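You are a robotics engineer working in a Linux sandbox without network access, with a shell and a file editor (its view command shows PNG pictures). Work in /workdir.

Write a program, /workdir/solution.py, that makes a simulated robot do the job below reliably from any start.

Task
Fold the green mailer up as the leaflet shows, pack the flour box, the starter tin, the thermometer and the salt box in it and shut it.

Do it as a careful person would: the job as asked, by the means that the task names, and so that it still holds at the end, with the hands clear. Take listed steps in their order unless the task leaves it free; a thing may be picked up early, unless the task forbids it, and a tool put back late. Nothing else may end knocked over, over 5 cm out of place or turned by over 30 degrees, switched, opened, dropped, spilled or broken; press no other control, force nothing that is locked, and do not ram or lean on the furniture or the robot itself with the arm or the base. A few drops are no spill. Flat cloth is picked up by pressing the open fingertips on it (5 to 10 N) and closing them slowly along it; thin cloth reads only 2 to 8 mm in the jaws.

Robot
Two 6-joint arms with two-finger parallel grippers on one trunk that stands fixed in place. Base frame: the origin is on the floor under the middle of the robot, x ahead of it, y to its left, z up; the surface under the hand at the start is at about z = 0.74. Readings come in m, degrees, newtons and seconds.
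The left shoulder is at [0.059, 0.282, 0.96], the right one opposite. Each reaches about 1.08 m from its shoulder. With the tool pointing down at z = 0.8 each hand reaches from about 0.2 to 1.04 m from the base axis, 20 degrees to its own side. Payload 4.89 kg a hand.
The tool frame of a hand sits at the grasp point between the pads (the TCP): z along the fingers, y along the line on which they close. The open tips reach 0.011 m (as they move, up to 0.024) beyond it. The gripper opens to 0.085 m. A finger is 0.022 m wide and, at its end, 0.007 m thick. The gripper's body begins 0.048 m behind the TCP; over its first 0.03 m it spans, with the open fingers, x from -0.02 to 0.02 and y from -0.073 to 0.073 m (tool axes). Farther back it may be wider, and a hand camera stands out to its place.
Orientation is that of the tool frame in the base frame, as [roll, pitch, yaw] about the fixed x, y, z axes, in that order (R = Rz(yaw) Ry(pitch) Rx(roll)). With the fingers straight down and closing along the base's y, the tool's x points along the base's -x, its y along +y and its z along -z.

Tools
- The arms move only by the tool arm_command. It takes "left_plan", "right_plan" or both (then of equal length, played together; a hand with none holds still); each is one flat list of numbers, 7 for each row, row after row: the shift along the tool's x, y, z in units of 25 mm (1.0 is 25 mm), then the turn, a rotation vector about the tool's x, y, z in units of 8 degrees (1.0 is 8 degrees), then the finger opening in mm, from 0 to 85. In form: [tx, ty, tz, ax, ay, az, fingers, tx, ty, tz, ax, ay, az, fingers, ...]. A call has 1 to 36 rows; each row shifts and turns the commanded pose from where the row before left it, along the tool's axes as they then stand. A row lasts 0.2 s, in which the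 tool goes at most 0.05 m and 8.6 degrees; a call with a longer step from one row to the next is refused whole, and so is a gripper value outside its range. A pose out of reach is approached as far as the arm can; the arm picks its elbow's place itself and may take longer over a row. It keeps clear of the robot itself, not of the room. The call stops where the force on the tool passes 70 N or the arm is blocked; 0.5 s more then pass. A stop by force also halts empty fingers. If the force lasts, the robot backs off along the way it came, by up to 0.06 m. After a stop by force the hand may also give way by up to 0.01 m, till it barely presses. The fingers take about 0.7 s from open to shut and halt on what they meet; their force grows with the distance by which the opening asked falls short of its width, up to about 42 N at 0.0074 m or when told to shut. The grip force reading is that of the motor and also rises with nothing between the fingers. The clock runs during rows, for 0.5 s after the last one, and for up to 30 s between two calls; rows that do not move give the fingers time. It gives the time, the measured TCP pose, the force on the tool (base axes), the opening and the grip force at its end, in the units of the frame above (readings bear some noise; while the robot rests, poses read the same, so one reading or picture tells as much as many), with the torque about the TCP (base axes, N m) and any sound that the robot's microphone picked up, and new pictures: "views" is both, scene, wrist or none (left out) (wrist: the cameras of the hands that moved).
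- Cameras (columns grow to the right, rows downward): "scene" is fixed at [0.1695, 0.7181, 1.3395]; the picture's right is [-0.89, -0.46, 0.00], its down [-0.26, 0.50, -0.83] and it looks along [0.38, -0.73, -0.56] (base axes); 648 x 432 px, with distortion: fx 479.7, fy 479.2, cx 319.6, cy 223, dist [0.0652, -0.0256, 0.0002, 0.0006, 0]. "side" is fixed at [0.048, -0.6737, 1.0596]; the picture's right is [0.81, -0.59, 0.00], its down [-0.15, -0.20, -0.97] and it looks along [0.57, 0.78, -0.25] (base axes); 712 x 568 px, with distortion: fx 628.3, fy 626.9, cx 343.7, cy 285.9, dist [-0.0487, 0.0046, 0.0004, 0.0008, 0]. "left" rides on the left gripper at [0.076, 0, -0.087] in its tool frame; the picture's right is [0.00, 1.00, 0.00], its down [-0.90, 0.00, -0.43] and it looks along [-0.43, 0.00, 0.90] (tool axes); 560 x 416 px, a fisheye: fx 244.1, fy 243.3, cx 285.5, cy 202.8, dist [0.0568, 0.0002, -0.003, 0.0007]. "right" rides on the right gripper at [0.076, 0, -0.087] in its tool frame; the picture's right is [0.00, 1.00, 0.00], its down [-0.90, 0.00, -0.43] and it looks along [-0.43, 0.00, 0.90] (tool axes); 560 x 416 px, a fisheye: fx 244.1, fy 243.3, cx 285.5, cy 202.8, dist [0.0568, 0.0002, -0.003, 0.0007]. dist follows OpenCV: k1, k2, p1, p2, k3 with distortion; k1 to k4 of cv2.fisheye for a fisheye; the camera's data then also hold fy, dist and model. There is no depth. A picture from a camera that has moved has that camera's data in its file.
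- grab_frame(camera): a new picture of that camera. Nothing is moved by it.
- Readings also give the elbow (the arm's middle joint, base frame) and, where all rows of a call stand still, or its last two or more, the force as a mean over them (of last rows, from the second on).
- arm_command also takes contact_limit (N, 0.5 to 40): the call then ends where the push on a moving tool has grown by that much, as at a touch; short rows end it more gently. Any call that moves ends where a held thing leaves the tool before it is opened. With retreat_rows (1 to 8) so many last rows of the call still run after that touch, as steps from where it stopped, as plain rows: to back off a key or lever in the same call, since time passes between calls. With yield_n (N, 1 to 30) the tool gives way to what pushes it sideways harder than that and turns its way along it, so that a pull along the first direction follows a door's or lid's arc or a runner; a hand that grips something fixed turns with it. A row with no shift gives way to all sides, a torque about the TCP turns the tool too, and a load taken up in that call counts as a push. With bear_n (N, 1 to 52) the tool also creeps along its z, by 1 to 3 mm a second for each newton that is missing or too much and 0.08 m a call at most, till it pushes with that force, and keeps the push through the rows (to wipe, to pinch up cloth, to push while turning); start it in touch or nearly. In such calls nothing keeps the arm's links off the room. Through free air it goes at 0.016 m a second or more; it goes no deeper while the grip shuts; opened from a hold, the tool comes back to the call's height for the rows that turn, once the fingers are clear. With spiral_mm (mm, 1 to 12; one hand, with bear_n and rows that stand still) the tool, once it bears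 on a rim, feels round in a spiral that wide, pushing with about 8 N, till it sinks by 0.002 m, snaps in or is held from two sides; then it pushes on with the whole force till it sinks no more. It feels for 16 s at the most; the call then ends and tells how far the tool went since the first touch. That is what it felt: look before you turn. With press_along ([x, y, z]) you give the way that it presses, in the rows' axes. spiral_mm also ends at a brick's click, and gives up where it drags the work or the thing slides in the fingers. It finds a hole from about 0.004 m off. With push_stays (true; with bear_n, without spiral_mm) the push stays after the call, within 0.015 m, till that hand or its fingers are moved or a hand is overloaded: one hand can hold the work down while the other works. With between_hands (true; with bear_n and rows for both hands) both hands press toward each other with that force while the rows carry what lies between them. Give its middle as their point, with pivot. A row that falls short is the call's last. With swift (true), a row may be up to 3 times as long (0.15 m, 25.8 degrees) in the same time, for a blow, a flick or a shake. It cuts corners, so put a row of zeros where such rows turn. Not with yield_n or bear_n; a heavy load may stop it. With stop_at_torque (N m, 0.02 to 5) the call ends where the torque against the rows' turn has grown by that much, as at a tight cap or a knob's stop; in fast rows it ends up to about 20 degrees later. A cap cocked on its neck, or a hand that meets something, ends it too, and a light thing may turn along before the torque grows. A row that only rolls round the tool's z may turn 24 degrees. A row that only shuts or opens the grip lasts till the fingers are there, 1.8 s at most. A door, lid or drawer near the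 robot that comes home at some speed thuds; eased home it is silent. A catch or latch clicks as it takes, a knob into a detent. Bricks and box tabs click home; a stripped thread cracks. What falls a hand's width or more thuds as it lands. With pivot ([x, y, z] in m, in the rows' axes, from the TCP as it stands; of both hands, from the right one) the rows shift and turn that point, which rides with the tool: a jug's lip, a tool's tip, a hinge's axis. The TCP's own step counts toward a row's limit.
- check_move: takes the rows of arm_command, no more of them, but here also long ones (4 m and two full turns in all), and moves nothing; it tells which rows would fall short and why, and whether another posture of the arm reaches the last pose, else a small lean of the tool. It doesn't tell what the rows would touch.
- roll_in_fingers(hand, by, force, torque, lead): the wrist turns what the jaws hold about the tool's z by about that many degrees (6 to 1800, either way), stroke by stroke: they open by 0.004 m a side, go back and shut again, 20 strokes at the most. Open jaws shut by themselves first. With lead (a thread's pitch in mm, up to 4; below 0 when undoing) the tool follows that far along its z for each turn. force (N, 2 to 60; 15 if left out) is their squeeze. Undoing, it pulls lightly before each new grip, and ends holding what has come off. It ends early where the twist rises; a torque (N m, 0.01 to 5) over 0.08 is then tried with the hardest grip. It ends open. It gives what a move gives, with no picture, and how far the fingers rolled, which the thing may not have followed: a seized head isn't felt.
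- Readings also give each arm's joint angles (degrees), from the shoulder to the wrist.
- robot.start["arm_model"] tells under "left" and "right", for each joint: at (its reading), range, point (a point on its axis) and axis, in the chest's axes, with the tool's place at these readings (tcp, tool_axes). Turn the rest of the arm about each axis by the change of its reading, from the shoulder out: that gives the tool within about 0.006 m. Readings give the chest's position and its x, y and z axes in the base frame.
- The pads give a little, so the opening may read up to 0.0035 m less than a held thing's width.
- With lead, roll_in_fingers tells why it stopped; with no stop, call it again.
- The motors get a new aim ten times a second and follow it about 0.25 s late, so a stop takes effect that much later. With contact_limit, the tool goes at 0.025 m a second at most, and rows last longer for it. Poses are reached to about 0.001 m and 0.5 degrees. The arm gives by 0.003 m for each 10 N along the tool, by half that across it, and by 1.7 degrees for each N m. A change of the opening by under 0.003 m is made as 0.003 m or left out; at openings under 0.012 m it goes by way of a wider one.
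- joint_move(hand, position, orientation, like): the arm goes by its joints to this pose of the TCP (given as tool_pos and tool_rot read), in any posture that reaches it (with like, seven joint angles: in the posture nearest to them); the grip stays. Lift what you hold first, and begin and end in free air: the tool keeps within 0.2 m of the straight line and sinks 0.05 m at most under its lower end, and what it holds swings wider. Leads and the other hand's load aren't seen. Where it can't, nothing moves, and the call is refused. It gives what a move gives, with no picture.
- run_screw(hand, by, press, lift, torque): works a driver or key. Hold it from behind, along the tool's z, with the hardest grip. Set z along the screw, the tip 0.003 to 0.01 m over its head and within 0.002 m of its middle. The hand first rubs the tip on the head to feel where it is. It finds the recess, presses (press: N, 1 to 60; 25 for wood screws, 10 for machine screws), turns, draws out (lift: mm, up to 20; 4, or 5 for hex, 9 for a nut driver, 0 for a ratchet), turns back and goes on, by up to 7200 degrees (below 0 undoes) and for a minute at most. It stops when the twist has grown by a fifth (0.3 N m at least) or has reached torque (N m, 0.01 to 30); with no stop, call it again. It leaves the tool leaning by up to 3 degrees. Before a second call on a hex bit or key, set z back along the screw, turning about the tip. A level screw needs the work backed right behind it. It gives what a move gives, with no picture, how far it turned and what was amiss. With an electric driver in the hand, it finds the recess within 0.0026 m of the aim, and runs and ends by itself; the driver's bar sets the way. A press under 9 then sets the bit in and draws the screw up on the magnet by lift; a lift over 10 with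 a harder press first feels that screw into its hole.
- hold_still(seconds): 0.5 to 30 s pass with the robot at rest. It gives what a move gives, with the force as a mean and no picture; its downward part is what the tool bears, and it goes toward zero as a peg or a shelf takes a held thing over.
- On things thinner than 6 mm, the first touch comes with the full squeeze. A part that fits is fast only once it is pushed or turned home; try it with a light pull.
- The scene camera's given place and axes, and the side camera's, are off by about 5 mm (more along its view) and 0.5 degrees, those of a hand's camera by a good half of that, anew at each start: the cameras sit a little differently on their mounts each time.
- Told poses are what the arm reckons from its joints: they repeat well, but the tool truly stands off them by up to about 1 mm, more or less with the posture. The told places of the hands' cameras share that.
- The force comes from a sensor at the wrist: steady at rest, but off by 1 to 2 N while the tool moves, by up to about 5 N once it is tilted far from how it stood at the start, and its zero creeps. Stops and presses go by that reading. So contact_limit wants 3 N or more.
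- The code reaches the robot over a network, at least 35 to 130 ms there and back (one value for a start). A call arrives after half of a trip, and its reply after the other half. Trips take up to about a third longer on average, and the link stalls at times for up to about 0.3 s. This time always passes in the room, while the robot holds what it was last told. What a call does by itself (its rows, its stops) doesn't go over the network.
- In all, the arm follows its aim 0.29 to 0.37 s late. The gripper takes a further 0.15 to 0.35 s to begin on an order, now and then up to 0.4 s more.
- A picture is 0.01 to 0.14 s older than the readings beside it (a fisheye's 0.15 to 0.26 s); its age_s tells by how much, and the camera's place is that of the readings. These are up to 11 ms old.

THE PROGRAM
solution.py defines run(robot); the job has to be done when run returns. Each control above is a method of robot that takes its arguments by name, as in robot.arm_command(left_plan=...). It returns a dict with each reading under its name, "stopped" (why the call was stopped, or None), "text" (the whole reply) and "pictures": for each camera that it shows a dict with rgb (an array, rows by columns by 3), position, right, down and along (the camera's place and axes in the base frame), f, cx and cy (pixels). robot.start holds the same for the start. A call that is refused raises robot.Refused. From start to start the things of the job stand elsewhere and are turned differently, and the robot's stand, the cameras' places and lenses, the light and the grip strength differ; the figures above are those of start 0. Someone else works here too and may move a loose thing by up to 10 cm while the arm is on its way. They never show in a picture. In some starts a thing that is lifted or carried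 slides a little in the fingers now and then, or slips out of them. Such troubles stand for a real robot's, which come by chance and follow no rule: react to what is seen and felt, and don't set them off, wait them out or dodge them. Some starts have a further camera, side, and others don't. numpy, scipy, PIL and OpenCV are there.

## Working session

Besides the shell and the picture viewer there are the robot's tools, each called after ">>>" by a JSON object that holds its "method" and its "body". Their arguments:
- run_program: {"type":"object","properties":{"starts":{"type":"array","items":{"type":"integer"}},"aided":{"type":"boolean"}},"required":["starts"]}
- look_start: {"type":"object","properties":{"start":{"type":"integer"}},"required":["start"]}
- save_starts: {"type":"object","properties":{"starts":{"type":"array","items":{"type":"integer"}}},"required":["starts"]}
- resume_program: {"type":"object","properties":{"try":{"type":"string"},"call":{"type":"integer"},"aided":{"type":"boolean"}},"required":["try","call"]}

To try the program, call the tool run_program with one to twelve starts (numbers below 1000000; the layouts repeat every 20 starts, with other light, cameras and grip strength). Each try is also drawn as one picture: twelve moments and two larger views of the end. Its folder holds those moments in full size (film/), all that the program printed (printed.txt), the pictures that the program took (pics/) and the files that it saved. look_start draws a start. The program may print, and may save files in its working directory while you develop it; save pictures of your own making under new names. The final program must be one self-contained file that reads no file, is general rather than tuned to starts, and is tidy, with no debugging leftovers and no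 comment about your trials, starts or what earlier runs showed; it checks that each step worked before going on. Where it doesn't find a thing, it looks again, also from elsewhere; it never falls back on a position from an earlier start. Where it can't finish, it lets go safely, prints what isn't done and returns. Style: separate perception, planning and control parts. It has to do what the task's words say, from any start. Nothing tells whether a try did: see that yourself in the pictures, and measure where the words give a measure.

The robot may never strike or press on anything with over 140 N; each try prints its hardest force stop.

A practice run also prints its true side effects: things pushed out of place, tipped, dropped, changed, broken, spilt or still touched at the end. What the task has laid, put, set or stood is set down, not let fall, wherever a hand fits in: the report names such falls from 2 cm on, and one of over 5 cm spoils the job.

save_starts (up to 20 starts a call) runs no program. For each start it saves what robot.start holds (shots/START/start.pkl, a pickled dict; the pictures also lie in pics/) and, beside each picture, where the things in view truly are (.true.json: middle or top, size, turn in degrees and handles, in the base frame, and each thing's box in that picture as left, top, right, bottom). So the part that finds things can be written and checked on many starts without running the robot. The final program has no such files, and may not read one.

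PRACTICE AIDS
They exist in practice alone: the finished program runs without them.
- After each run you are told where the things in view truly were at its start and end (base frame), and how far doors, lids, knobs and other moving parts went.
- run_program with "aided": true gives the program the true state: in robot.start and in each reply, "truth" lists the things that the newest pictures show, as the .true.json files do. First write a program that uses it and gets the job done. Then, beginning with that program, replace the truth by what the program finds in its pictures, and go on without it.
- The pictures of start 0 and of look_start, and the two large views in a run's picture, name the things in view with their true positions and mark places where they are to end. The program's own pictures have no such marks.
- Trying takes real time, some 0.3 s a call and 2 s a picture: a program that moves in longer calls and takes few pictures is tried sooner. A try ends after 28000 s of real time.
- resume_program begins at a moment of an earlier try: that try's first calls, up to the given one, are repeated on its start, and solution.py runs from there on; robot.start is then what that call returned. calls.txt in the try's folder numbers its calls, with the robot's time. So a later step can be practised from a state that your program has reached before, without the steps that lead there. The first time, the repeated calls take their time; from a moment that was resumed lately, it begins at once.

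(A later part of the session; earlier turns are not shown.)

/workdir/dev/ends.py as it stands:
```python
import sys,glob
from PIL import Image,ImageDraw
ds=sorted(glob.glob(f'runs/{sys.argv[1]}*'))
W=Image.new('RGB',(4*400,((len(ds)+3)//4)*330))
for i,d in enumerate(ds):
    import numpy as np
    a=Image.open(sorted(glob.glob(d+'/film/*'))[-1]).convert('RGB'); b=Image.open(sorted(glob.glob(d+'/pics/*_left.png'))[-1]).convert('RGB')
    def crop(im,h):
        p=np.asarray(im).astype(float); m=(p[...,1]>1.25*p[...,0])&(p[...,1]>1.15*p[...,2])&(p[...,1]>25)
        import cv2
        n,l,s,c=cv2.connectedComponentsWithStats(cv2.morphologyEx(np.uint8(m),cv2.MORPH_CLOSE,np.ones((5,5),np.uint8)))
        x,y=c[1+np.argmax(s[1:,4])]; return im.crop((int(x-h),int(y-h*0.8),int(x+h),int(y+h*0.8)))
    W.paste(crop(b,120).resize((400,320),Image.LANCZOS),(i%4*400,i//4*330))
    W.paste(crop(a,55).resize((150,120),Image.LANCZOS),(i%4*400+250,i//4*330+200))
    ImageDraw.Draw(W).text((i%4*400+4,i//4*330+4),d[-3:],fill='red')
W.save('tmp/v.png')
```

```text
truly, at the start (base frame, m): green mailer middle [0.63, -0.059, 0.741], turned -57.0 degrees; flour box middle [0.751, 0.212, 0.748], turned 155.0 degrees; green mailer inside top [0.634, -0.057, 0.743], turned -57.0 degrees; starter tin middle [0.578, 0.237, 0.749], turned -50.0 degrees; thermometer middle [0.679, -0.295, 0.748], turned 82.0 degrees; salt box middle [0.708, -0.402, 0.748], turned -162.0 degrees; green mailer left back ear middle [0.638, 0.08, 0.741], turned to 0.0 degrees (shut 90.0, open 0.0); green mailer right front ear middle [0.623, -0.199, 0.741], turned to -0.0 degrees (shut 90.0, open 0.0); green mailer left lid wing middle [0.714, 0.117, 0.741], turned to 0.0 degrees (shut 90.0, open 0.0); green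 mailer left wall top middle [0.547, 0.071, 0.741], turned to 0.0 degrees (shut 90.0, open 0.0); green mailer left inner wall middle [0.53, 0.098, 0.741], turned to 0.0 degrees (shut 90.0, open 0.0); green mailer left outer wall middle [0.564, 0.044, 0.741], turned to -0.0 degrees (shut 90.0, open 0.0); green mailer front wall middle [0.561, -0.104, 0.741], turned to 0.0 degrees (shut 90.0, open 0.0); green mailer right outer wall middle [0.696, -0.162, 0.741], turned to -0.0 degrees (shut 90.0, open 0.0); green mailer right wall top middle [0.714, -0.19, 0.741], turned to 0.0 degrees (shut 90.0, open 0.0); green mailer back wall middle [0.7, -0.014, 0.741], turned to -0.0 degrees (shut 90.0, open 0.0)
truly, at the end (base frame, m): green mailer middle [0.591, -0.017, 0.741], turned -87.0 degrees; flour box middle [0.592, 0.017, 0.751], turned -177.0 degrees; green mailer inside top [0.595, -0.016, 0.743], turned -87.0 degrees; starter tin middle [0.592, 0.019, 0.769], turned -49.0 degrees; thermometer middle [0.592, -0.049, 0.751], turned 93.0 degrees; salt box middle [0.592, -0.049, 0.768], turned -177.0 degrees; green mailer left wall top middle [0.587, 0.073, 0.799], turned to 92.9 degrees (shut 90.0, open 0.0); green mailer right wall top middle [0.595, -0.107, 0.799], turned to 93.8 degrees (shut 90.0, open 0.0); green mailer left outer wall middle [0.587, 0.077, 0.771], turned to 89.5 degrees (shut 90.0, open 0.0); green mailer left lid wing middle [0.589, 0.063, 0.777], turned to 96.9 degrees (shut 90.0, open 0.0); green mailer left back ear middle [0.617, 0.075, 0.769], turned to 89.5 degrees (shut 90.0, open 0.0); green mailer right outer wall middle [0.596, -0.11, 0.771], turned to 89.5 degrees (shut 90.0, open 0.0); green mailer right back ear middle [0.626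, -0.105, 0.769], turned to 89.5 degrees (shut 90.0, open 0.0); green mailer right lid wing middle [0.596, -0.097, 0.777], turned to 95.0 degrees (shut 90.0, open 0.0); green mailer left inner wall middle [0.587, 0.07, 0.771], turned to 86.4 degrees (shut 90.0, open 0.0); green mailer right inner wall middle [0.595, -0.103, 0.771], turned to 85.4 degrees (shut 90.0, open 0.0)
truly, parts that move: green mailer left back ear turns from 90 (shut) to 0 (open) degrees: 0 at the start, -74.3 to 149.6 on the way, 89.5 at the end; green mailer right front ear turns from 90 (shut) to 0 (open) degrees: -0 at the start, -68.2 to 143.3 on the way, 89.5 at the end; green mailer left lid wing turns from 90 (shut) to 0 (open) degrees: 0 at the start, 0 to 161.8 on the way, 96.9 at the end; green mailer left wall top turns from 90 (shut) to 0 (open) degrees: 0 at the start, 0 to 99.3 on the way, 92.9 at the end; green mailer left inner wall turns from 90 (shut) to 0 (open) degrees: 0 at the start, 0 to 109.4 on the way, 86.4 at the end; green mailer left outer wall turns from 90 (shut) to 0 (open) degrees: -0 at the start, -0 to 90.3 on the way, 89.5 at the end; green mailer front wall turns from 90 (shut) to 0 (open) degrees: 0 at the start, 0 to 159.5 on the way, 89.6 at the end; green mailer right outer wall turns from 90 (shut) to 0 (open) degrees: -0 at the start, -0 to 90 on the way, 89.5 at the end
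Setback while trying to pack the salt box: the thing left the fingers.
The mailer is folded, packed and shut.

start 628: the program ran to its end; ended at 798 s after 381 calls; force stops 0; side effects: none; picture: runs/085_start628/film.png
truly, at the start (base frame, m): green mailer middle [0.596, 0.07, 0.741], turned -94.0 degrees; flour box middle [0.644, 0.38, 0.748], turned 33.0 degrees; green mailer inside top [0.6, 0.07, 0.743], turned -94.0 degrees; starter tin middle [0.761, 0.352, 0.749], turned -107.0 degrees; thermometer middle [0.61, -0.238, 0.748], turned -54.0 degrees; salt box middle [0.779, -0.243, 0.748], turned -149.0 degrees; green mailer right inner wall middle [0.583, -0.116, 0.741], turned to 0.0 degrees (shut 90.0, open 0.0); green mailer right wall top middle [0.585, -0.085, 0.741], turned to 0.0 degrees (shut 90.0, open 0.0); green mailer right outer wall middle [0.588, -0.052, 0.741], turned to -0.0 degrees (shut 90.0, open 0.0); green mailer right back ear middle [0.67, -0.049, 0.741], turned to 0.0 degrees (shut 90.0, open 0.0); green mailer right front ear middle [0.507, -0.038, 0.741], turned to -0.0 degrees (shut 90.0, open 0.0); green mailer right lid wing middle [0.754, -0.044, 0.741], turned to 0.0 degrees (shut 90.0, open 0.0); green mailer back wall middle [0.679, 0.064, 0.741], turned to -0.0 degrees (shut 90.0, open 0.0); green mailer front wall middle [0.514, 0.076, 0.741], turned to 0.0 degrees (shut 90.0, open 0.0); letter s block middle [0.537, -0.42, 0.753], turned -82.0 degrees; letter h block middle [0.602, -0.425, 0.753], turned -87.0 degrees
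truly, at the end (base frame, m): green mailer middle [0.6, 0.068, 0.741], turned -98.0 degrees; flour box middle [0.603, 0.102, 0.751], turned -9.0 degrees; green mailer inside top [0.604, 0.067, 0.743], turned -98.0 degrees; starter tin middle [0.604, 0.106, 0.769], turned -109.0 degrees; thermometer middle [0.6, 0.038, 0.751], turned -99.0 degrees; salt box middle [0.598, 0.037, 0.768], turned 171.0 degrees; green mailer right wall top middle [0.588, -0.021, 0.799], turned to 93.2 degrees (shut 90.0, open 0.0); green mailer left wall top middle [0.613, 0.157, 0.799], turned to 93.6 degrees (shut 90.0, open 0.0); green mailer right outer wall middle [0.587, -0.025, 0.771], turned to 89.5 degrees (shut 90.0, open 0.0); green mailer right back ear middle [0.618, -0.026, 0.769], turned to 89.5 degrees (shut 90.0, open 0.0); green mailer right lid wing middle [0.591, -0.011, 0.777], turned to 97.1 degrees (shut 90.0, open 0.0); green mailer left outer wall middle [0.614, 0.161, 0.771], turned to 89.5 degrees (shut 90.0, open 0.0); green mailer left lid wing middle [0.613, 0.148, 0.777], turned to 93.2 degrees (shut 90.0, open 0.0); green mailer left back ear middle [0.643, 0.153, 0.769], turned to 89.5 degrees (shut 90.0, open 0.0); green mailer right inner wall middle [0.588, -0.018, 0.771], turned to 86.0 degrees (shut 90.0, open 0.0); green mailer left inner wall middle [0.613, 0.154, 0.771], turned to 85.7 degrees (shut 90.0, open 0.0)
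truly, parts that move: green mailer right inner wall turns from 90 (shut) to 0 (open) degrees: 0 at the start, 0 to 110.3 on the way, 86 at the end; green mailer right wall top turns from 90 (shut) to 0 (open) degrees: 0 at the start, 0 to 99.2 on the way, 93.2 at the end; green mailer right outer wall turns from 90 (shut) to 0 (open) degrees: -0 at the start, -0.1 to 90.3 on the way, 89.5 at the end; green mailer right back ear turns from 90 (shut) to 0 (open) degrees: 0 at the start, -74.3 to 151.2 on the way, 89.5 at the end; green mailer right front ear turns from 90 (shut) to 0 (open) degrees: -0 at the start, -68.4 to 149.9 on the way, 89.5 at the end; green mailer right lid wing turns from 90 (shut) to 0 (open) degrees: 0 at the start, 0 to 162.2 on the way, 97.1 at the end; green mailer back wall turns from 90 (shut) to 0 (open) degrees: -0 at the start, -0 to 161.1 on the way, 90 at the end; green mailer front wall turns from 90 (shut) to 0 (open) degrees: 0 at the start, 0 to 159.5 on the way, 89.7 at the end
The mailer is folded, packed and shut.

start 629: the program ran to its end; ended at 803 s after 399 calls; force stops 0; side effects: none; picture: runs/085_start629/film.png
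truly, at the start (base frame, m): green mailer middle [0.635, 0.044, 0.741], turned -107.0 degrees; flour box middle [0.861, 0.242, 0.748], turned -133.0 degrees; green mailer inside top [0.639, 0.043, 0.743], turned -107.0 degrees; starter tin middle [0.601, 0.293, 0.749], turned -132.0 degrees; thermometer middle [0.574, -0.353, 0.748], turned -30.0 degrees; salt box middle [0.753, -0.315, 0.748], turned -24.0 degrees; green mailer left front ear middle [0.59, 0.177, 0.741], turned to -0.0 degrees (shut 90.0, open 0.0); green mailer front wall middle [0.556, 0.068, 0.741], turned to 0.0 degrees (shut 90.0, open 0.0); letter s block middle [0.587, -0.47, 0.753], turned -82.0 degrees; green mailer right inner wall middle [0.579, -0.134, 0.741], turned to 0.0 degrees (shut 90.0, open 0.0); letter h block middle [0.652, -0.475, 0.753], turned -87.0 degrees; green mailer left outer wall middle [0.671, 0.161, 0.741], turned to -0.0 degrees (shut 90.0, open 0.0); green mailer left wall top middle [0.681, 0.192, 0.741], turned to 0.0 degrees (shut 90.0, open 0.0); letter o block middle [0.722, -0.465, 0.753], turned -170.0 degrees; green mailer left inner wall middle [0.69, 0.222, 0.741], turned to 0.0 degrees (shut 90.0, open 0.0); green mailer right wall top middle [0.589, -0.104, 0.741], turned to 0.0 degrees (shut 90.0, open 0.0)
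truly, at the end (base frame, m): green mailer middle [0.6, 0.007, 0.741], turned -90.0 degrees; flour box middle [0.598, 0.041, 0.751], turned -179.0 degrees; green mailer inside top [0.604, 0.007, 0.743], turned -90.0 degrees; starter tin middle [0.6, 0.043, 0.769], turned -130.0 degrees; thermometer middle [0.598, -0.027, 0.751], turned 0.0 degrees; salt box middle [0.597, -0.026, 0.768], turned 1.0 degrees; green mailer right wall top middle [0.6, -0.083, 0.799], turned to 92.4 degrees (shut 90.0, open 0.0); green mailer left wall top middle [0.6, 0.097, 0.799], turned to 93.7 degrees (shut 90.0, open 0.0); green mailer right outer wall middle [0.6, -0.086, 0.771], turned to 89.5 degrees (shut 90.0, open 0.0); green mailer left outer wall middle [0.6, 0.101, 0.771], turned to 89.5 degrees (shut 90.0, open 0.0); green mailer right back ear middle [0.63, -0.083, 0.769], turned to 89.5 degrees (shut 90.0, open 0.0); green mailer right lid wing middle [0.601, -0.073, 0.776], turned to 95.4 degrees (shut 90.0, open 0.0); green mailer left back ear middle [0.63, 0.097, 0.769], turned to 89.5 degrees (shut 90.0, open 0.0); green mailer left lid wing middle [0.601, 0.087, 0.776], turned to 96.3 degrees (shut 90.0, open 0.0); green mailer right inner wall middle [0.6, -0.079, 0.771], turned to 86.9 degrees (shut 90.0, open 0.0); green mailer left inner wall middle [0.6, 0.094, 0.771], turned to 85.6 degrees (shut 90.0, open 0.0)
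truly, parts that move: green mailer left front ear turns from 90 (shut) to 0 (open) degrees: -0 at the start, -68.1 to 147.7 on the way, 89.5 at the end; green mailer front wall turns from 90 (shut) to 0 (open) degrees: 0 at the start, 0 to 159.4 on the way, 89.7 at the end; green mailer right inner wall turns from 90 (shut) to 0 (open) degrees: 0 at the start, 0 to 110.3 on the way, 86.9 at the end; green mailer left outer wall turns from 90 (shut) to 0 (open) degrees: -0 at the start, -0 to 89.9 on the way, 89.5 at the end; green mailer left wall top turns from 90 (shut) to 0 (open) degrees: 0 at the start, -0.9 to 98.2 on the way, 93.7 at the end; green mailer left inner wall turns from 90 (shut) to 0 (open) degrees: 0 at the start, 0 to 109.1 on the way, 85.6 at the end; green mailer right wall top turns from 90 (shut) to 0 (open) degrees: 0 at the start, 0 to 98.2 on the way, 92.4 at the end; green mailer right outer wall turns from 90 (shut) to 0 (open) degrees: -0 at the start, -0 to 90 on the way, 89.5 at the end
Setback while trying to pack the starter tin: the thing left the fingers.
The mailer is folded, packed and shut.
```

```bash
cd /workdir && python3 dev/ends.py 085 && ls runs/085_start627 runs/085_start627/film && grep -n -i -E "left the|slip|drop|thud" runs/085_start627/calls.txt runs/085_start629/calls.txt | head
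```

```text
runs/085_start627:
calls.txt
film
film.png
pics
printed.txt
solution.py

runs/085_start627/film:
00_0s.png
01_26s.png
02_53s.png
03_104s.png
04_149s.png
05_198s.png
06_248s.png
07_311s.png
08_389s.png
09_539s.png
10_668s.png
11_817s.png
```

View /workdir/tmp/v.png

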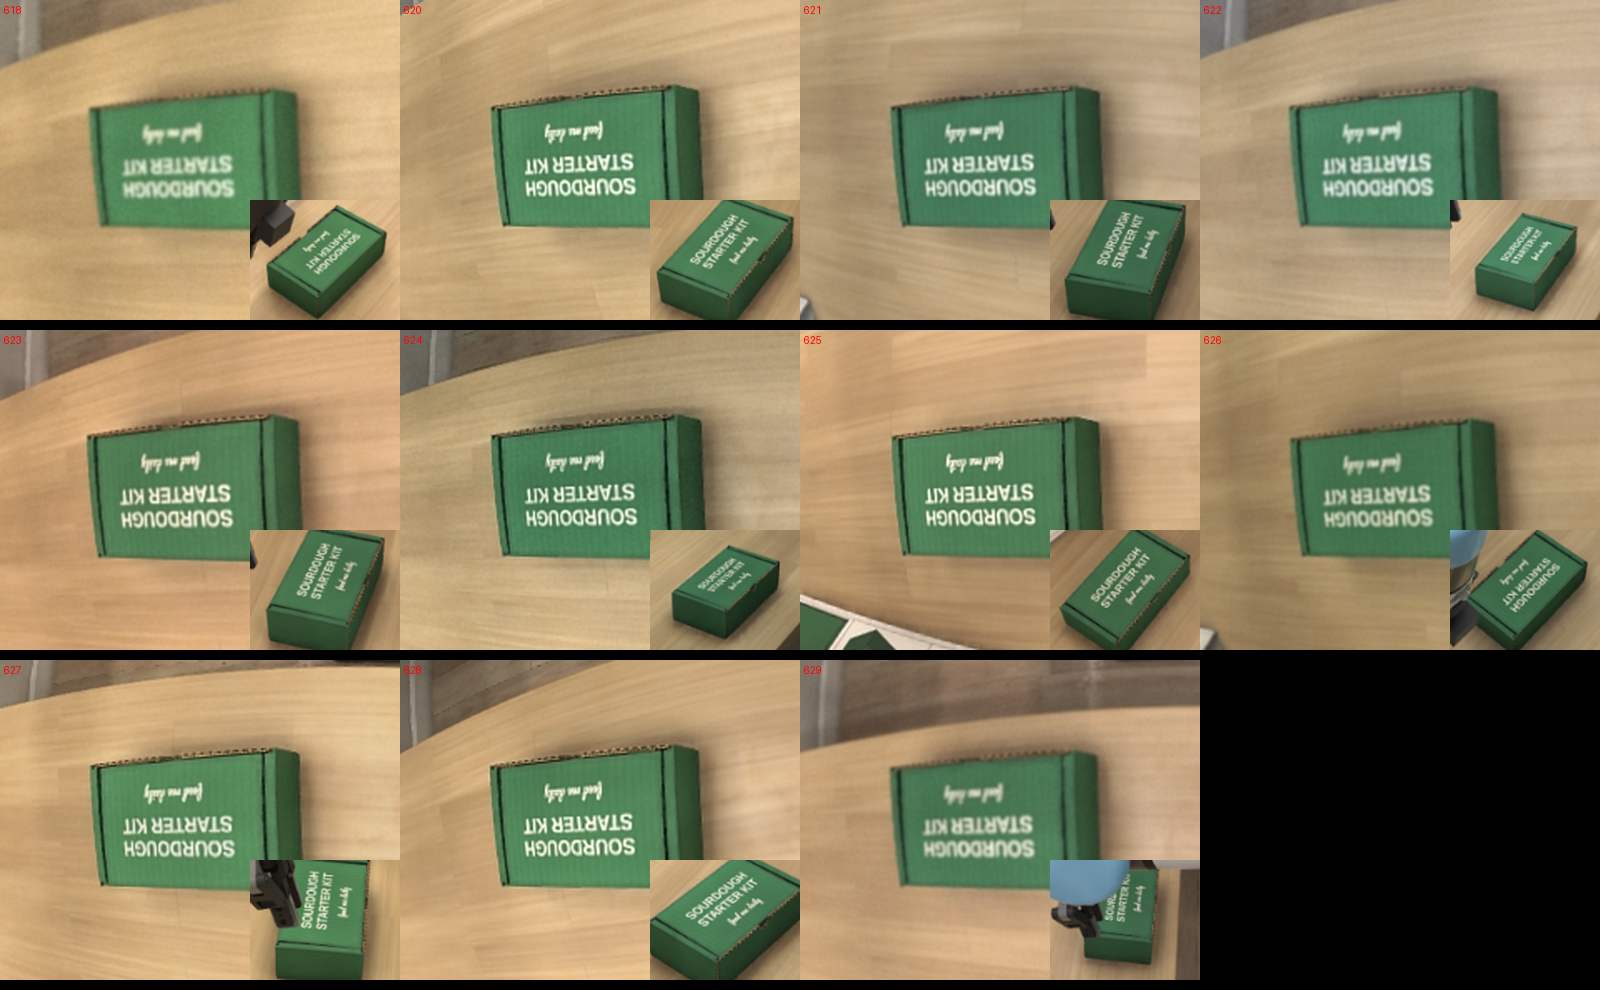

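```bash
cd /workdir
cp solution.py old/solution_085.py; head -5 runs/085_start627/calls.txt; grep -n "left the fingers" -B12 -A12 src/control.py | sed -n 1,120p
```

```text
1 2.8 s arm_command
2 3.9 s hold_still
3 3.9 s grab_frame
4 4.0 s grab_frame
5 7.0 s arm_command
67-    def move(self, paths, step=40, **options):
68-        """Takes each hand through its list of poses, in time with the other; tells whether a touch ended the move."""
69-        paths = in_rows(self.aim, paths, step)
70-        for _ in range(40):
71-            before = dict(self.aim)
72-            self.call('arm_command', **self.plans({side: path[:36] for side, path in paths.items()}), **options)
73-            self.aim.update({side: path[:36][-1] for side, path in paths.items()})
74-            stop, short = self.reply['stopped'], 'out of reach' in self.reply['text']
75-            for side in HAND if stop else paths if short else ():
76-                self.adopt(side)
77-            if self.load and not self.grips(self.load.side, self.load.item.width, 4):
78-                self.load = None
79:                raise Failed('the thing left the fingers')
80-            if short:
81-                raise Failed('a pose is out of reach')
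82-            if stop and 'left the tool' not in stop:
83-                if 'contact_limit' in options:
84-                    return True
85-                raise Failed(f'the arm was stopped: {stop}')
86-            paths = {side: path[int(re.search(r'row (\d+)', stop)[1]) - 1 if stop else 36:] for side, path in paths.items()}
87-            if not all(paths.values()):
88-                return False
89-            if stop:
90-                held = {side: [before[side]] for side in HAND if side not in paths and side != self.bearing}
91-                paths = in_rows(self.aim, {**held, **paths}, step)
```

>>> {"method": "run_program", "body": {"starts": [630,631,632,633,634,635,636,637,638,639]}}

```text
start 630: the program ran to its end; ended at 867 s after 412 calls; force stops 0; side effects: none; picture: runs/086_start630/film.png
truly, at the start (base frame, m): green mailer middle [0.537, -0.068, 0.741], turned -98.0 degrees; flour box middle [0.801, 0.175, 0.748], turned 128.0 degrees; green mailer inside top [0.541, -0.068, 0.743], turned -98.0 degrees; starter tin middle [0.606, 0.343, 0.749], turned -12.0 degrees; thermometer middle [0.689, -0.29, 0.748], turned -23.0 degrees; salt box middle [0.823, -0.267, 0.748], turned -43.0 degrees; green mailer right back ear middle [0.602, -0.191, 0.741], turned to 0.0 degrees (shut 90.0, open 0.0); green mailer right inner wall middle [0.511, -0.252, 0.741], turned to 0.0 degrees (shut 90.0, open 0.0); green mailer right wall top middle [0.515, -0.221, 0.741], turned to 0.0 degrees (shut 90.0, open 0.0); green mailer right outer wall middle [0.52, -0.189, 0.741], turned to -0.0 degrees (shut 90.0, open 0.0); green mailer right lid wing middle [0.686, -0.192, 0.741], turned to 0.0 degrees (shut 90.0,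 open 0.0); green mailer left inner wall middle [0.562, 0.117, 0.741], turned to 0.0 degrees (shut 90.0, open 0.0); green mailer left wall top middle [0.558, 0.086, 0.741], turned to 0.0 degrees (shut 90.0, open 0.0); green mailer back wall middle [0.619, -0.079, 0.741], turned to -0.0 degrees (shut 90.0, open 0.0); green mailer left outer wall middle [0.553, 0.054, 0.741], turned to -0.0 degrees (shut 90.0, open 0.0); green mailer right front ear middle [0.44, -0.169, 0.741], turned to -0.0 degrees (shut 90.0, open 0.0)
truly, at the end (base frame, m): green mailer middle [0.603, -0.003, 0.741], turned -87.0 degrees; flour box middle [0.603, 0.029, 0.751], turned -176.0 degrees; green mailer inside top [0.607, -0.003, 0.743], turned -87.0 degrees; starter tin middle [0.602, 0.033, 0.769], turned -10.0 degrees; thermometer middle [0.604, -0.037, 0.751], turned 3.0 degrees; salt box middle [0.605, -0.036, 0.768], turned 3.0 degrees; green mailer left wall top middle [0.599, 0.087, 0.799], turned to 93.3 degrees (shut 90.0, open 0.0); green mailer right wall top middle [0.607, -0.094, 0.799], turned to 93.3 degrees (shut 90.0, open 0.0); green mailer left outer wall middle [0.599, 0.09, 0.771], turned to 89.5 degrees (shut 90.0, open 0.0); green mailer right outer wall middle [0.608, -0.097, 0.771], turned to 89.5 degrees (shut 90.0, open 0.0); green mailer right back ear middle [0.637, -0.092, 0.769], turned to 89.5 degrees (shut 90.0, open 0.0); green mailer left back ear middle [0.629, 0.088, 0.769], turned to 89.5 degrees (shut 90.0, open 0.0); green mailer right lid wing middle [0.608, -0.084, 0.776], turned to 94.0 degrees (shut 90.0, open 0.0); green mailer left lid wing middle [0.6, 0.076, 0.777], turned to 96.4 degrees (shut 90.0, open 0.0); green mailer left inner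 wall middle [0.599, 0.083, 0.771], turned to 86.0 degrees (shut 90.0, open 0.0); green mailer right inner wall middle [0.607, -0.09, 0.771], turned to 86.0 degrees (shut 90.0, open 0.0)
truly, parts that move: green mailer right back ear turns from 90 (shut) to 0 (open) degrees: 0 at the start, -74.2 to 144.5 on the way, 89.5 at the end; green mailer right inner wall turns from 90 (shut) to 0 (open) degrees: 0 at the start, -0.1 to 109.5 on the way, 86 at the end; green mailer right wall top turns from 90 (shut) to 0 (open) degrees: 0 at the start, 0 to 98.1 on the way, 93.3 at the end; green mailer right outer wall turns from 90 (shut) to 0 (open) degrees: -0 at the start, -0 to 89.9 on the way, 89.5 at the end; green mailer right lid wing turns from 90 (shut) to 0 (open) degrees: 0 at the start, 0 to 157 on the way, 94 at the end; green mailer left inner wall turns from 90 (shut) to 0 (open) degrees: 0 at the start, 0 to 109.1 on the way, 86 at the end; green mailer left wall top turns from 90 (shut) to 0 (open) degrees: 0 at the start, -0.9 to 99.3 on the way, 93.3 at the end; green mailer back wall turns from 90 (shut) to 0 (open) degrees: -0 at the start, -0 to 161.1 on the way, 90.5 at the end
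Setback while trying to pack the thermometer: the thermometer is not in the jaws.
The mailer is folded, packed and shut.

start 631: the program ran to its end; ended at 842 s after 385 calls; force stops 0; side effects: none; picture: runs/086_start631/film.png
truly, at the start (base frame, m): green mailer middle [0.54, 0.008, 0.741], turned -71.0 degrees; flour box middle [0.486, 0.314, 0.748], turned -147.0 degrees; green mailer inside top [0.543, 0.009, 0.743], turned -71.0 degrees; starter tin middle [0.385, 0.254, 0.749], turned -99.0 degrees; thermometer middle [0.487, -0.36, 0.748], turned 47.0 degrees; salt box middle [0.688, -0.338, 0.748], turned 123.0 degrees; green mailer right inner wall middle [0.599, -0.169, 0.741], turned to 0.0 degrees (shut 90.0, open 0.0); green mailer right wall top middle [0.589, -0.139, 0.741], turned to 0.0 degrees (shut 90.0, open 0.0); green mailer left inner wall middle [0.48, 0.185, 0.741], turned to 0.0 degrees (shut 90.0, open 0.0); green mailer left wall top middle [0.49, 0.155, 0.741], turned to 0.0 degrees (shut 90.0, open 0.0); green mailer right outer wall middle [0.579, -0.108, 0.741], turned to -0.0 degrees (shut 90.0, open 0.0); letter o block middle [0.572, -0.515, 0.753], turned -170.0 degrees; green mailer left outer wall middle [0.5, 0.124, 0.741], turned to -0.0 degrees (shut 90.0, open 0.0); green mailer left back ear middle [0.581, 0.142, 0.741], turned to 0.0 degrees (shut 90.0, open 0.0); green mailer right back ear middle [0.653, -0.073, 0.741], turned to 0.0 degrees (shut 90.0, open 0.0); green mailer right front ear middle [0.499, -0.126, 0.741], turned to -0.0 degrees (shut 90.0, open 0.0)
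truly, at the end (base frame, m): green mailer middle [0.586, 0.007, 0.741], turned -90.0 degrees; flour box middle [0.586, 0.042, 0.751], turned 180.0 degrees; green mailer inside top [0.59, 0.007, 0.743], turned -90.0 degrees; starter tin middle [0.585, 0.045, 0.769], turned -101.0 degrees; thermometer middle [0.586, -0.024, 0.751], turned 89.0 degrees; salt box middle [0.586, -0.025, 0.768], turned 180.0 degrees; green mailer left wall top middle [0.587, 0.097, 0.799], turned to 93.2 degrees (shut 90.0, open 0.0); green mailer right wall top middle [0.586, -0.083, 0.799], turned to 93.7 degrees (shut 90.0, open 0.0); green mailer left outer wall middle [0.587, 0.101, 0.771], turned to 89.5 degrees (shut 90.0, open 0.0); green mailer right outer wall middle [0.586, -0.087, 0.771], turned to 89.5 degrees (shut 90.0, open 0.0); green mailer left back ear middle [0.617, 0.097, 0.769], turned to 89.5 degrees (shut 90.0, open 0.0); green mailer left lid wing middle [0.588, 0.087, 0.777], turned to 95.9 degrees (shut 90.0, open 0.0); green mailer right lid wing middle [0.587, -0.073, 0.777], turned to 95.4 degrees (shut 90.0, open 0.0); green mailer right back ear middle [0.616, -0.083, 0.769], turned to 89.5 degrees (shut 90.0, open 0.0); green mailer left inner wall middle [0.587, 0.093, 0.771], turned to 86.1 degrees (shut 90.0, open 0.0); green mailer right inner wall middle [0.586, -0.079, 0.771], turned to 85.6 degrees (shut 90.0, open 0.0)
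truly, parts that move: green mailer right inner wall turns from 90 (shut) to 0 (open) degrees: 0 at the start, 0 to 108.8 on the way, 85.6 at the end; green mailer right wall top turns from 90 (shut) to 0 (open) degrees: 0 at the start, -0.9 to 98.2 on the way, 93.7 at the end; green mailer left inner wall turns from 90 (shut) to 0 (open) degrees: 0 at the start, 0 to 109.2 on the way, 86.1 at the end; green mailer left wall top turns from 90 (shut) to 0 (open) degrees: 0 at the start, 0 to 98.1 on the way, 93.2 at the end; green mailer right outer wall turns from 90 (shut) to 0 (open) degrees: -0 at the start, -0.2 to 90 on the way, 89.5 at the end; green mailer left outer wall turns from 90 (shut) to 0 (open) degrees: -0 at the start, -0 to 89.9 on the way, 89.5 at the end; green mailer left back ear turns from 90 (shut) to 0 (open) degrees: 0 at the start, -75.4 to 150.2 on the way, 89.5 at the end; green mailer right back ear turns from 90 (shut) to 0 (open) degrees: 0 at the start, -75.4 to 150.1 on the way, 89.5 at the end
The mailer is folded, packed and shut.

start 632: the program ran to its end; ended at 872 s after 416 calls; force stops 0; side effects: none; picture: runs/086_start632/film.png
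truly, at the start (base frame, m): green mailer middle [0.458, 0.007, 0.741], turned -94.0 degrees; flour box middle [0.681, 0.211, 0.748], turned -172.0 degrees; green mailer inside top [0.462, 0.006, 0.743], turned -94.0 degrees; starter tin middle [0.499, 0.291, 0.749], turned 22.0 degrees; thermometer middle [0.447, -0.337, 0.748], turned -156.0 degrees; salt box middle [0.708, -0.146, 0.748], turned -160.0 degrees; green mailer right lid wing middle [0.615, -0.108, 0.741], turned to 0.0 degrees (shut 90.0, open 0.0); green mailer right back ear middle [0.531, -0.113, 0.741], turned to 0.0 degrees (shut 90.0, open 0.0); green mailer right inner wall middle [0.444, -0.179, 0.741], turned to 0.0 degrees (shut 90.0, open 0.0); green mailer right wall top middle [0.446, -0.148, 0.741], turned to 0.0 degrees (shut 90.0, open 0.0); green mailer left lid wing middle [0.63, 0.097, 0.741], turned to 0.0 degrees (shut 90.0, open 0.0); green mailer right outer wall middle [0.449, -0.115, 0.741], turned to -0.0 degrees (shut 90.0, open 0.0); green mailer lid middle [0.622, -0.005, 0.741], turned to -0.0 degrees (shut 90.0, open 0.0); green mailer left back ear middle [0.548, 0.114, 0.741], turned to 0.0 degrees (shut 90.0, open 0.0); green mailer tuck flap middle [0.699, -0.011, 0.741], turned to -0.0 degrees (shut 90.0, open 0.0); green mailer back wall middle [0.541, 0.001, 0.741], turned to -0.0 degrees (shut 90.0, open 0.0)
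truly, at the end (base frame, m): green mailer middle [0.566, 0.051, 0.741], turned -90.0 degrees; flour box middle [0.568, 0.084, 0.751], turned 180.0 degrees; green mailer inside top [0.57, 0.051, 0.743], turned -90.0 degrees; starter tin middle [0.567, 0.087, 0.769], turned 24.0 degrees; thermometer middle [0.567, 0.018, 0.751], turned -180.0 degrees; salt box middle [0.565, 0.017, 0.768], turned -180.0 degrees; green mailer left wall top middle [0.566, 0.141, 0.799], turned to 93.4 degrees (shut 90.0, open 0.0); green mailer right wall top middle [0.566, -0.039, 0.799], turned to 93.0 degrees (shut 90.0, open 0.0); green mailer right outer wall middle [0.566, -0.042, 0.771], turned to 89.5 degrees (shut 90.0, open 0.0); green mailer left outer wall middle [0.566, 0.145, 0.771], turned to 89.5 degrees (shut 90.0, open 0.0); green mailer right back ear middle [0.596, -0.039, 0.769], turned to 89.5 degrees (shut 90.0, open 0.0); green mailer left back ear middle [0.596, 0.141, 0.769], turned to 89.5 degrees (shut 90.0, open 0.0); green mailer left lid wing middle [0.567, 0.131, 0.776], turned to 95.4 degrees (shut 90.0, open 0.0); green mailer right lid wing middle [0.567, -0.029, 0.776], turned to 95.9 degrees (shut 90.0, open 0.0); green mailer right inner wall middle [0.566, -0.035, 0.771], turned to 86.3 degrees (shut 90.0, open 0.0); green mailer left inner wall middle [0.566, 0.137, 0.771], turned to 85.9 degrees (shut 90.0, open 0.0)
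truly, parts that move: green mailer right lid wing turns from 90 (shut) to 0 (open) degrees: 0 at the start, 0 to 160.2 on the way, 95.9 at the end; green mailer right back ear turns from 90 (shut) to 0 (open) degrees: 0 at the start, -76.1 to 149.9 on the way, 89.5 at the end; green mailer right inner wall turns from 90 (shut) to 0 (open) degrees: 0 at the start, -0.1 to 109.5 on the way, 86.3 at the end; green mailer right wall top turns from 90 (shut) to 0 (open) degrees: 0 at the start, 0 to 98.1 on the way, 93 at the end; green mailer left lid wing turns from 90 (shut) to 0 (open) degrees: 0 at the start, 0 to 159.2 on the way, 95.4 at the end; green mailer right outer wall turns from 90 (shut) to 0 (open) degrees: -0 at the start, -0.1 to 89.9 on the way, 89.5 at the end; green mailer lid turns from 90 (shut) to 0 (open) degrees: -0 at the start, -4 to 91.5 on the way, 91.5 at the end; green mailer left back ear turns from 90 (shut) to 0 (open) degrees: 0 at the start, -76.1 to 150.7 on the way, 89.5 at the end
Setback while trying to pack the salt box: the salt box stands too close to the mailer.
The mailer is folded, packed and shut.

start 633: the program ran to its end; ended at 839 s after 402 calls; force stops 0; side effects: none; picture: runs/086_start633/film.png
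truly, at the start (base frame, m): green mailer middle [0.477, 0.023, 0.741], turned -91.0 degrees; flour box middle [0.673, 0.245, 0.748], turned -170.0 degrees; green mailer inside top [0.481, 0.022, 0.743], turned -91.0 degrees; starter tin middle [0.379, 0.282, 0.749], turned 147.0 degrees; thermometer middle [0.525, -0.288, 0.748], turned 8.0 degrees; salt box middle [0.377, -0.371, 0.748], turned 166.0 degrees; green mailer left lid wing middle [0.643, 0.123, 0.741], turned to 0.0 degrees (shut 90.0, open 0.0); green mailer left back ear middle [0.56, 0.135, 0.741], turned to 0.0 degrees (shut 90.0, open 0.0); green mailer tuck flap middle [0.719, 0.019, 0.741], turned to -0.0 degrees (shut 90.0, open 0.0); green mailer lid middle [0.641, 0.02, 0.741], turned to -0.0 degrees (shut 90.0, open 0.0); green mailer left inner wall middle [0.48, 0.209, 0.741], turned to 0.0 degrees (shut 90.0, open 0.0); green mailer left wall top middle [0.479, 0.177, 0.741], turned to 0.0 degrees (shut 90.0, open 0.0); green mailer left outer wall middle [0.479, 0.145, 0.741], turned to -0.0 degrees (shut 90.0, open 0.0); mailer leaflet middle [0.858, -0.041, 0.873], turned -91.0 degrees; green mailer back wall middle [0.56, 0.021, 0.741], turned to -0.0 degrees (shut 90.0, open 0.0); green mailer right inner wall middle [0.474, -0.164, 0.741], turned to 0.0 degrees (shut 90.0, open 0.0)
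truly, at the end (base frame, m): green mailer middle [0.582, -0.016, 0.741], turned -91.0 degrees; flour box middle [0.583, 0.018, 0.751], turned 179.0 degrees; green mailer inside top [0.586, -0.016, 0.743], turned -91.0 degrees; starter tin middle [0.583, 0.022, 0.769], turned 142.0 degrees; thermometer middle [0.583, -0.047, 0.751], turned -1.0 degrees; salt box middle [0.584, -0.048, 0.768], turned 179.0 degrees; green mailer right wall top middle [0.58, -0.106, 0.799], turned to 92.6 degrees (shut 90.0, open 0.0); green mailer left wall top middle [0.583, 0.074, 0.799], turned to 93.4 degrees (shut 90.0, open 0.0); green mailer right outer wall middle [0.58, -0.11, 0.771], turned to 89.5 degrees (shut 90.0, open 0.0); green mailer left outer wall middle [0.584, 0.077, 0.771], turned to 89.5 degrees (shut 90.0, open 0.0); green mailer right lid wing middle [0.581, -0.096, 0.776], turned to 95.3 degrees (shut 90.0, open 0.0); green mailer right back ear middle [0.61, -0.107, 0.769], turned to 89.5 degrees (shut 90.0, open 0.0); green mailer left back ear middle [0.613, 0.073, 0.769], turned to 89.5 degrees (shut 90.0, open 0.0); green mailer left lid wing middle [0.584, 0.063, 0.776], turned to 96.4 degrees (shut 90.0, open 0.0); green mailer right inner wall middle [0.58, -0.103, 0.771], turned to 86.7 degrees (shut 90.0, open 0.0); green mailer left inner wall middle [0.583, 0.07, 0.771], turned to 85.9 degrees (shut 90.0, open 0.0)
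truly, parts that move: green mailer left lid wing turns from 90 (shut) to 0 (open) degrees: 0 at the start, 0 to 160.9 on the way, 96.4 at the end; green mailer left back ear turns from 90 (shut) to 0 (open) degrees: 0 at the start, -75.6 to 152.8 on the way, 89.5 at the end; green mailer tuck flap turns from 90 (shut) to 0 (open) degrees: -0 at the start, -0 to 101.1 on the way, 88 at the end; green mailer lid turns from 90 (shut) to 0 (open) degrees: -0 at the start, -4.1 to 91.5 on the way, 91.5 at the end; green mailer left inner wall turns from 90 (shut) to 0 (open) degrees: 0 at the start, 0 to 108.7 on the way, 85.9 at the end; green mailer left wall top turns from 90 (shut) to 0 (open) degrees: 0 at the start, -0.8 to 98.1 on the way, 93.4 at the end; green mailer left outer wall turns from 90 (shut) to 0 (open) degrees: -0 at the start, -0 to 90.2 on the way, 89.5 at the end; green mailer back wall turns from 90 (shut) to 0 (open) degrees: -0 at the start, -0 to 161.5 on the way, 90.7 at the end
Setback while trying to pack the starter tin: something is in the way.
The mailer is folded, packed and shut.

start 634: the program ran to its end; ended at 885 s after 462 calls; force stops 0; side effects: none; picture: runs/086_start634/film.png
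truly, at the start (base frame, m): green mailer middle [0.577, 0.071, 0.741], turned -100.0 degrees; flour box middle [0.543, 0.403, 0.748], turned -5.0 degrees; green mailer inside top [0.581, 0.071, 0.743], turned -100.0 degrees; starter tin middle [0.758, 0.244, 0.749], turned -105.0 degrees; thermometer middle [0.555, -0.292, 0.748], turned -66.0 degrees; salt box middle [0.713, -0.162, 0.748], turned -177.0 degrees; green mailer right inner wall middle [0.545, -0.112, 0.741], turned to 0.0 degrees (shut 90.0, open 0.0); green mailer right wall top middle [0.55, -0.081, 0.741], turned to 0.0 degrees (shut 90.0, open 0.0); green mailer right back ear middle [0.638, -0.055, 0.741], turned to 0.0 degrees (shut 90.0, open 0.0); green mailer right outer wall middle [0.556, -0.049, 0.741], turned to -0.0 degrees (shut 90.0, open 0.0); green mailer right lid wing middle [0.722, -0.059, 0.741], turned to 0.0 degrees (shut 90.0, open 0.0); post cap middle [0.517, 0.504, 0.746], turned -90.0 degrees; green mailer right front ear middle [0.477, -0.026, 0.741], turned to -0.0 degrees (shut 90.0, open 0.0); green mailer left inner wall middle [0.61, 0.255, 0.741], turned to 0.0 degrees (shut 90.0, open 0.0); post cap middle [0.517, 0.556, 0.746], turned -90.0 degrees; green mailer left wall top middle [0.604, 0.224, 0.741], turned to 0.0 degrees (shut 90.0, open 0.0)
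truly, at the end (base frame, m): green mailer middle [0.569, 0.031, 0.741], turned -90.0 degrees; flour box middle [0.568, 0.064, 0.751], turned 0.0 degrees; green mailer inside top [0.573, 0.031, 0.743], turned -90.0 degrees; starter tin middle [0.57, 0.068, 0.769], turned -106.0 degrees; thermometer middle [0.57, 0.0, 0.751], turned -90.0 degrees; salt box middle [0.567, 0.0, 0.768], turned -180.0 degrees; green mailer right wall top middle [0.569, -0.059, 0.799], turned to 94.0 degrees (shut 90.0, open 0.0); green mailer left wall top middle [0.569, 0.121, 0.799], turned to 93.7 degrees (shut 90.0, open 0.0); green mailer right outer wall middle [0.569, -0.063, 0.771], turned to 89.5 degrees (shut 90.0, open 0.0); green mailer left outer wall middle [0.569, 0.125, 0.771], turned to 89.5 degrees (shut 90.0, open 0.0); green mailer right back ear middle [0.599, -0.059, 0.769], turned to 89.5 degrees (shut 90.0, open 0.0); green mailer right lid wing middle [0.571, -0.049, 0.777], turned to 94.9 degrees (shut 90.0, open 0.0); green mailer left back ear middle [0.599, 0.121, 0.769], turned to 89.5 degrees (shut 90.0, open 0.0); green mailer left lid wing middle [0.57, 0.111, 0.777], turned to 96.3 degrees (shut 90.0, open 0.0); green mailer right inner wall middle [0.569, -0.055, 0.771], turned to 85.2 degrees (shut 90.0, open 0.0); green mailer left inner wall middle [0.569, 0.117, 0.771], turned to 85.6 degrees (shut 90.0, open 0.0)
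truly, parts that move: green mailer right inner wall turns from 90 (shut) to 0 (open) degrees: 0 at the start, 0 to 109.6 on the way, 85.2 at the end; green mailer right wall top turns from 90 (shut) to 0 (open) degrees: 0 at the start, 0 to 98.3 on the way, 94 at the end; green mailer right back ear turns from 90 (shut) to 0 (open) degrees: 0 at the start, -73.5 to 146.6 on the way, 89.5 at the end; green mailer right outer wall turns from 90 (shut) to 0 (open) degrees: -0 at the start, -0 to 90 on the way, 89.5 at the end; green mailer right lid wing turns from 90 (shut) to 0 (open) degrees: 0 at the start, 0 to 158.7 on the way, 94.9 at the end; green mailer right front ear turns from 90 (shut) to 0 (open) degrees: -0 at the start, -67.9 to 152 on the way, 89.5 at the end; green mailer left inner wall turns from 90 (shut) to 0 (open) degrees: 0 at the start, 0 to 109.4 on the way, 85.6 at the end; green mailer left wall top turns from 90 (shut) to 0 (open) degrees: 0 at the start, -0.9 to 99 on the way, 93.7 at the end
Setback while trying to slide the mailer into reach: the mailer has been moved.
Setback while trying to pack the thermometer: the thing left the fingers.
Setback while trying to pack the salt box: the salt box stands too close to the mailer.
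Setback while trying to pack the salt box: the thing left the fingers.
The mailer is folded, packed and shut.

start 635: the program ran to its end; ended at 835 s after 405 calls; force stops 0; side effects: none; picture: runs/086_start635/film.png
truly, at the start (base frame, m): green mailer middle [0.578, 0.039, 0.741], turned -119.0 degrees; flour box middle [0.715, 0.319, 0.748], turned -179.0 degrees; green mailer inside top [0.582, 0.037, 0.743], turned -119.0 degrees; starter tin middle [0.466, 0.387, 0.749], turned -177.0 degrees; thermometer middle [0.464, -0.288, 0.748], turned 98.0 degrees; salt box middle [0.623, -0.24, 0.748], turned 56.0 degrees; green mailer right inner wall middle [0.488, -0.125, 0.741], turned to 0.0 degrees (shut 90.0, open 0.0); green mailer right wall top middle [0.504, -0.097, 0.741], turned to 0.0 degrees (shut 90.0, open 0.0); green mailer right back ear middle [0.595, -0.1, 0.741], turned to 0.0 degrees (shut 90.0, open 0.0); green mailer right outer wall middle [0.519, -0.069, 0.741], turned to -0.0 degrees (shut 90.0, open 0.0); green mailer left front ear middle [0.562, 0.178, 0.741], turned to -0.0 degrees (shut 90.0, open 0.0); green mailer right lid wing middle [0.673, -0.131, 0.741], turned to 0.0 degrees (shut 90.0, open 0.0); green mailer right front ear middle [0.452, -0.022, 0.741], turned to -0.0 degrees (shut 90.0, open 0.0); green mailer left inner wall middle [0.669, 0.202, 0.741], turned to 0.0 degrees (shut 90.0, open 0.0); green mailer left wall top middle [0.653, 0.174, 0.741], turned to 0.0 degrees (shut 90.0, open 0.0); green mailer left outer wall middle [0.638, 0.146, 0.741], turned to -0.0 degrees (shut 90.0, open 0.0)
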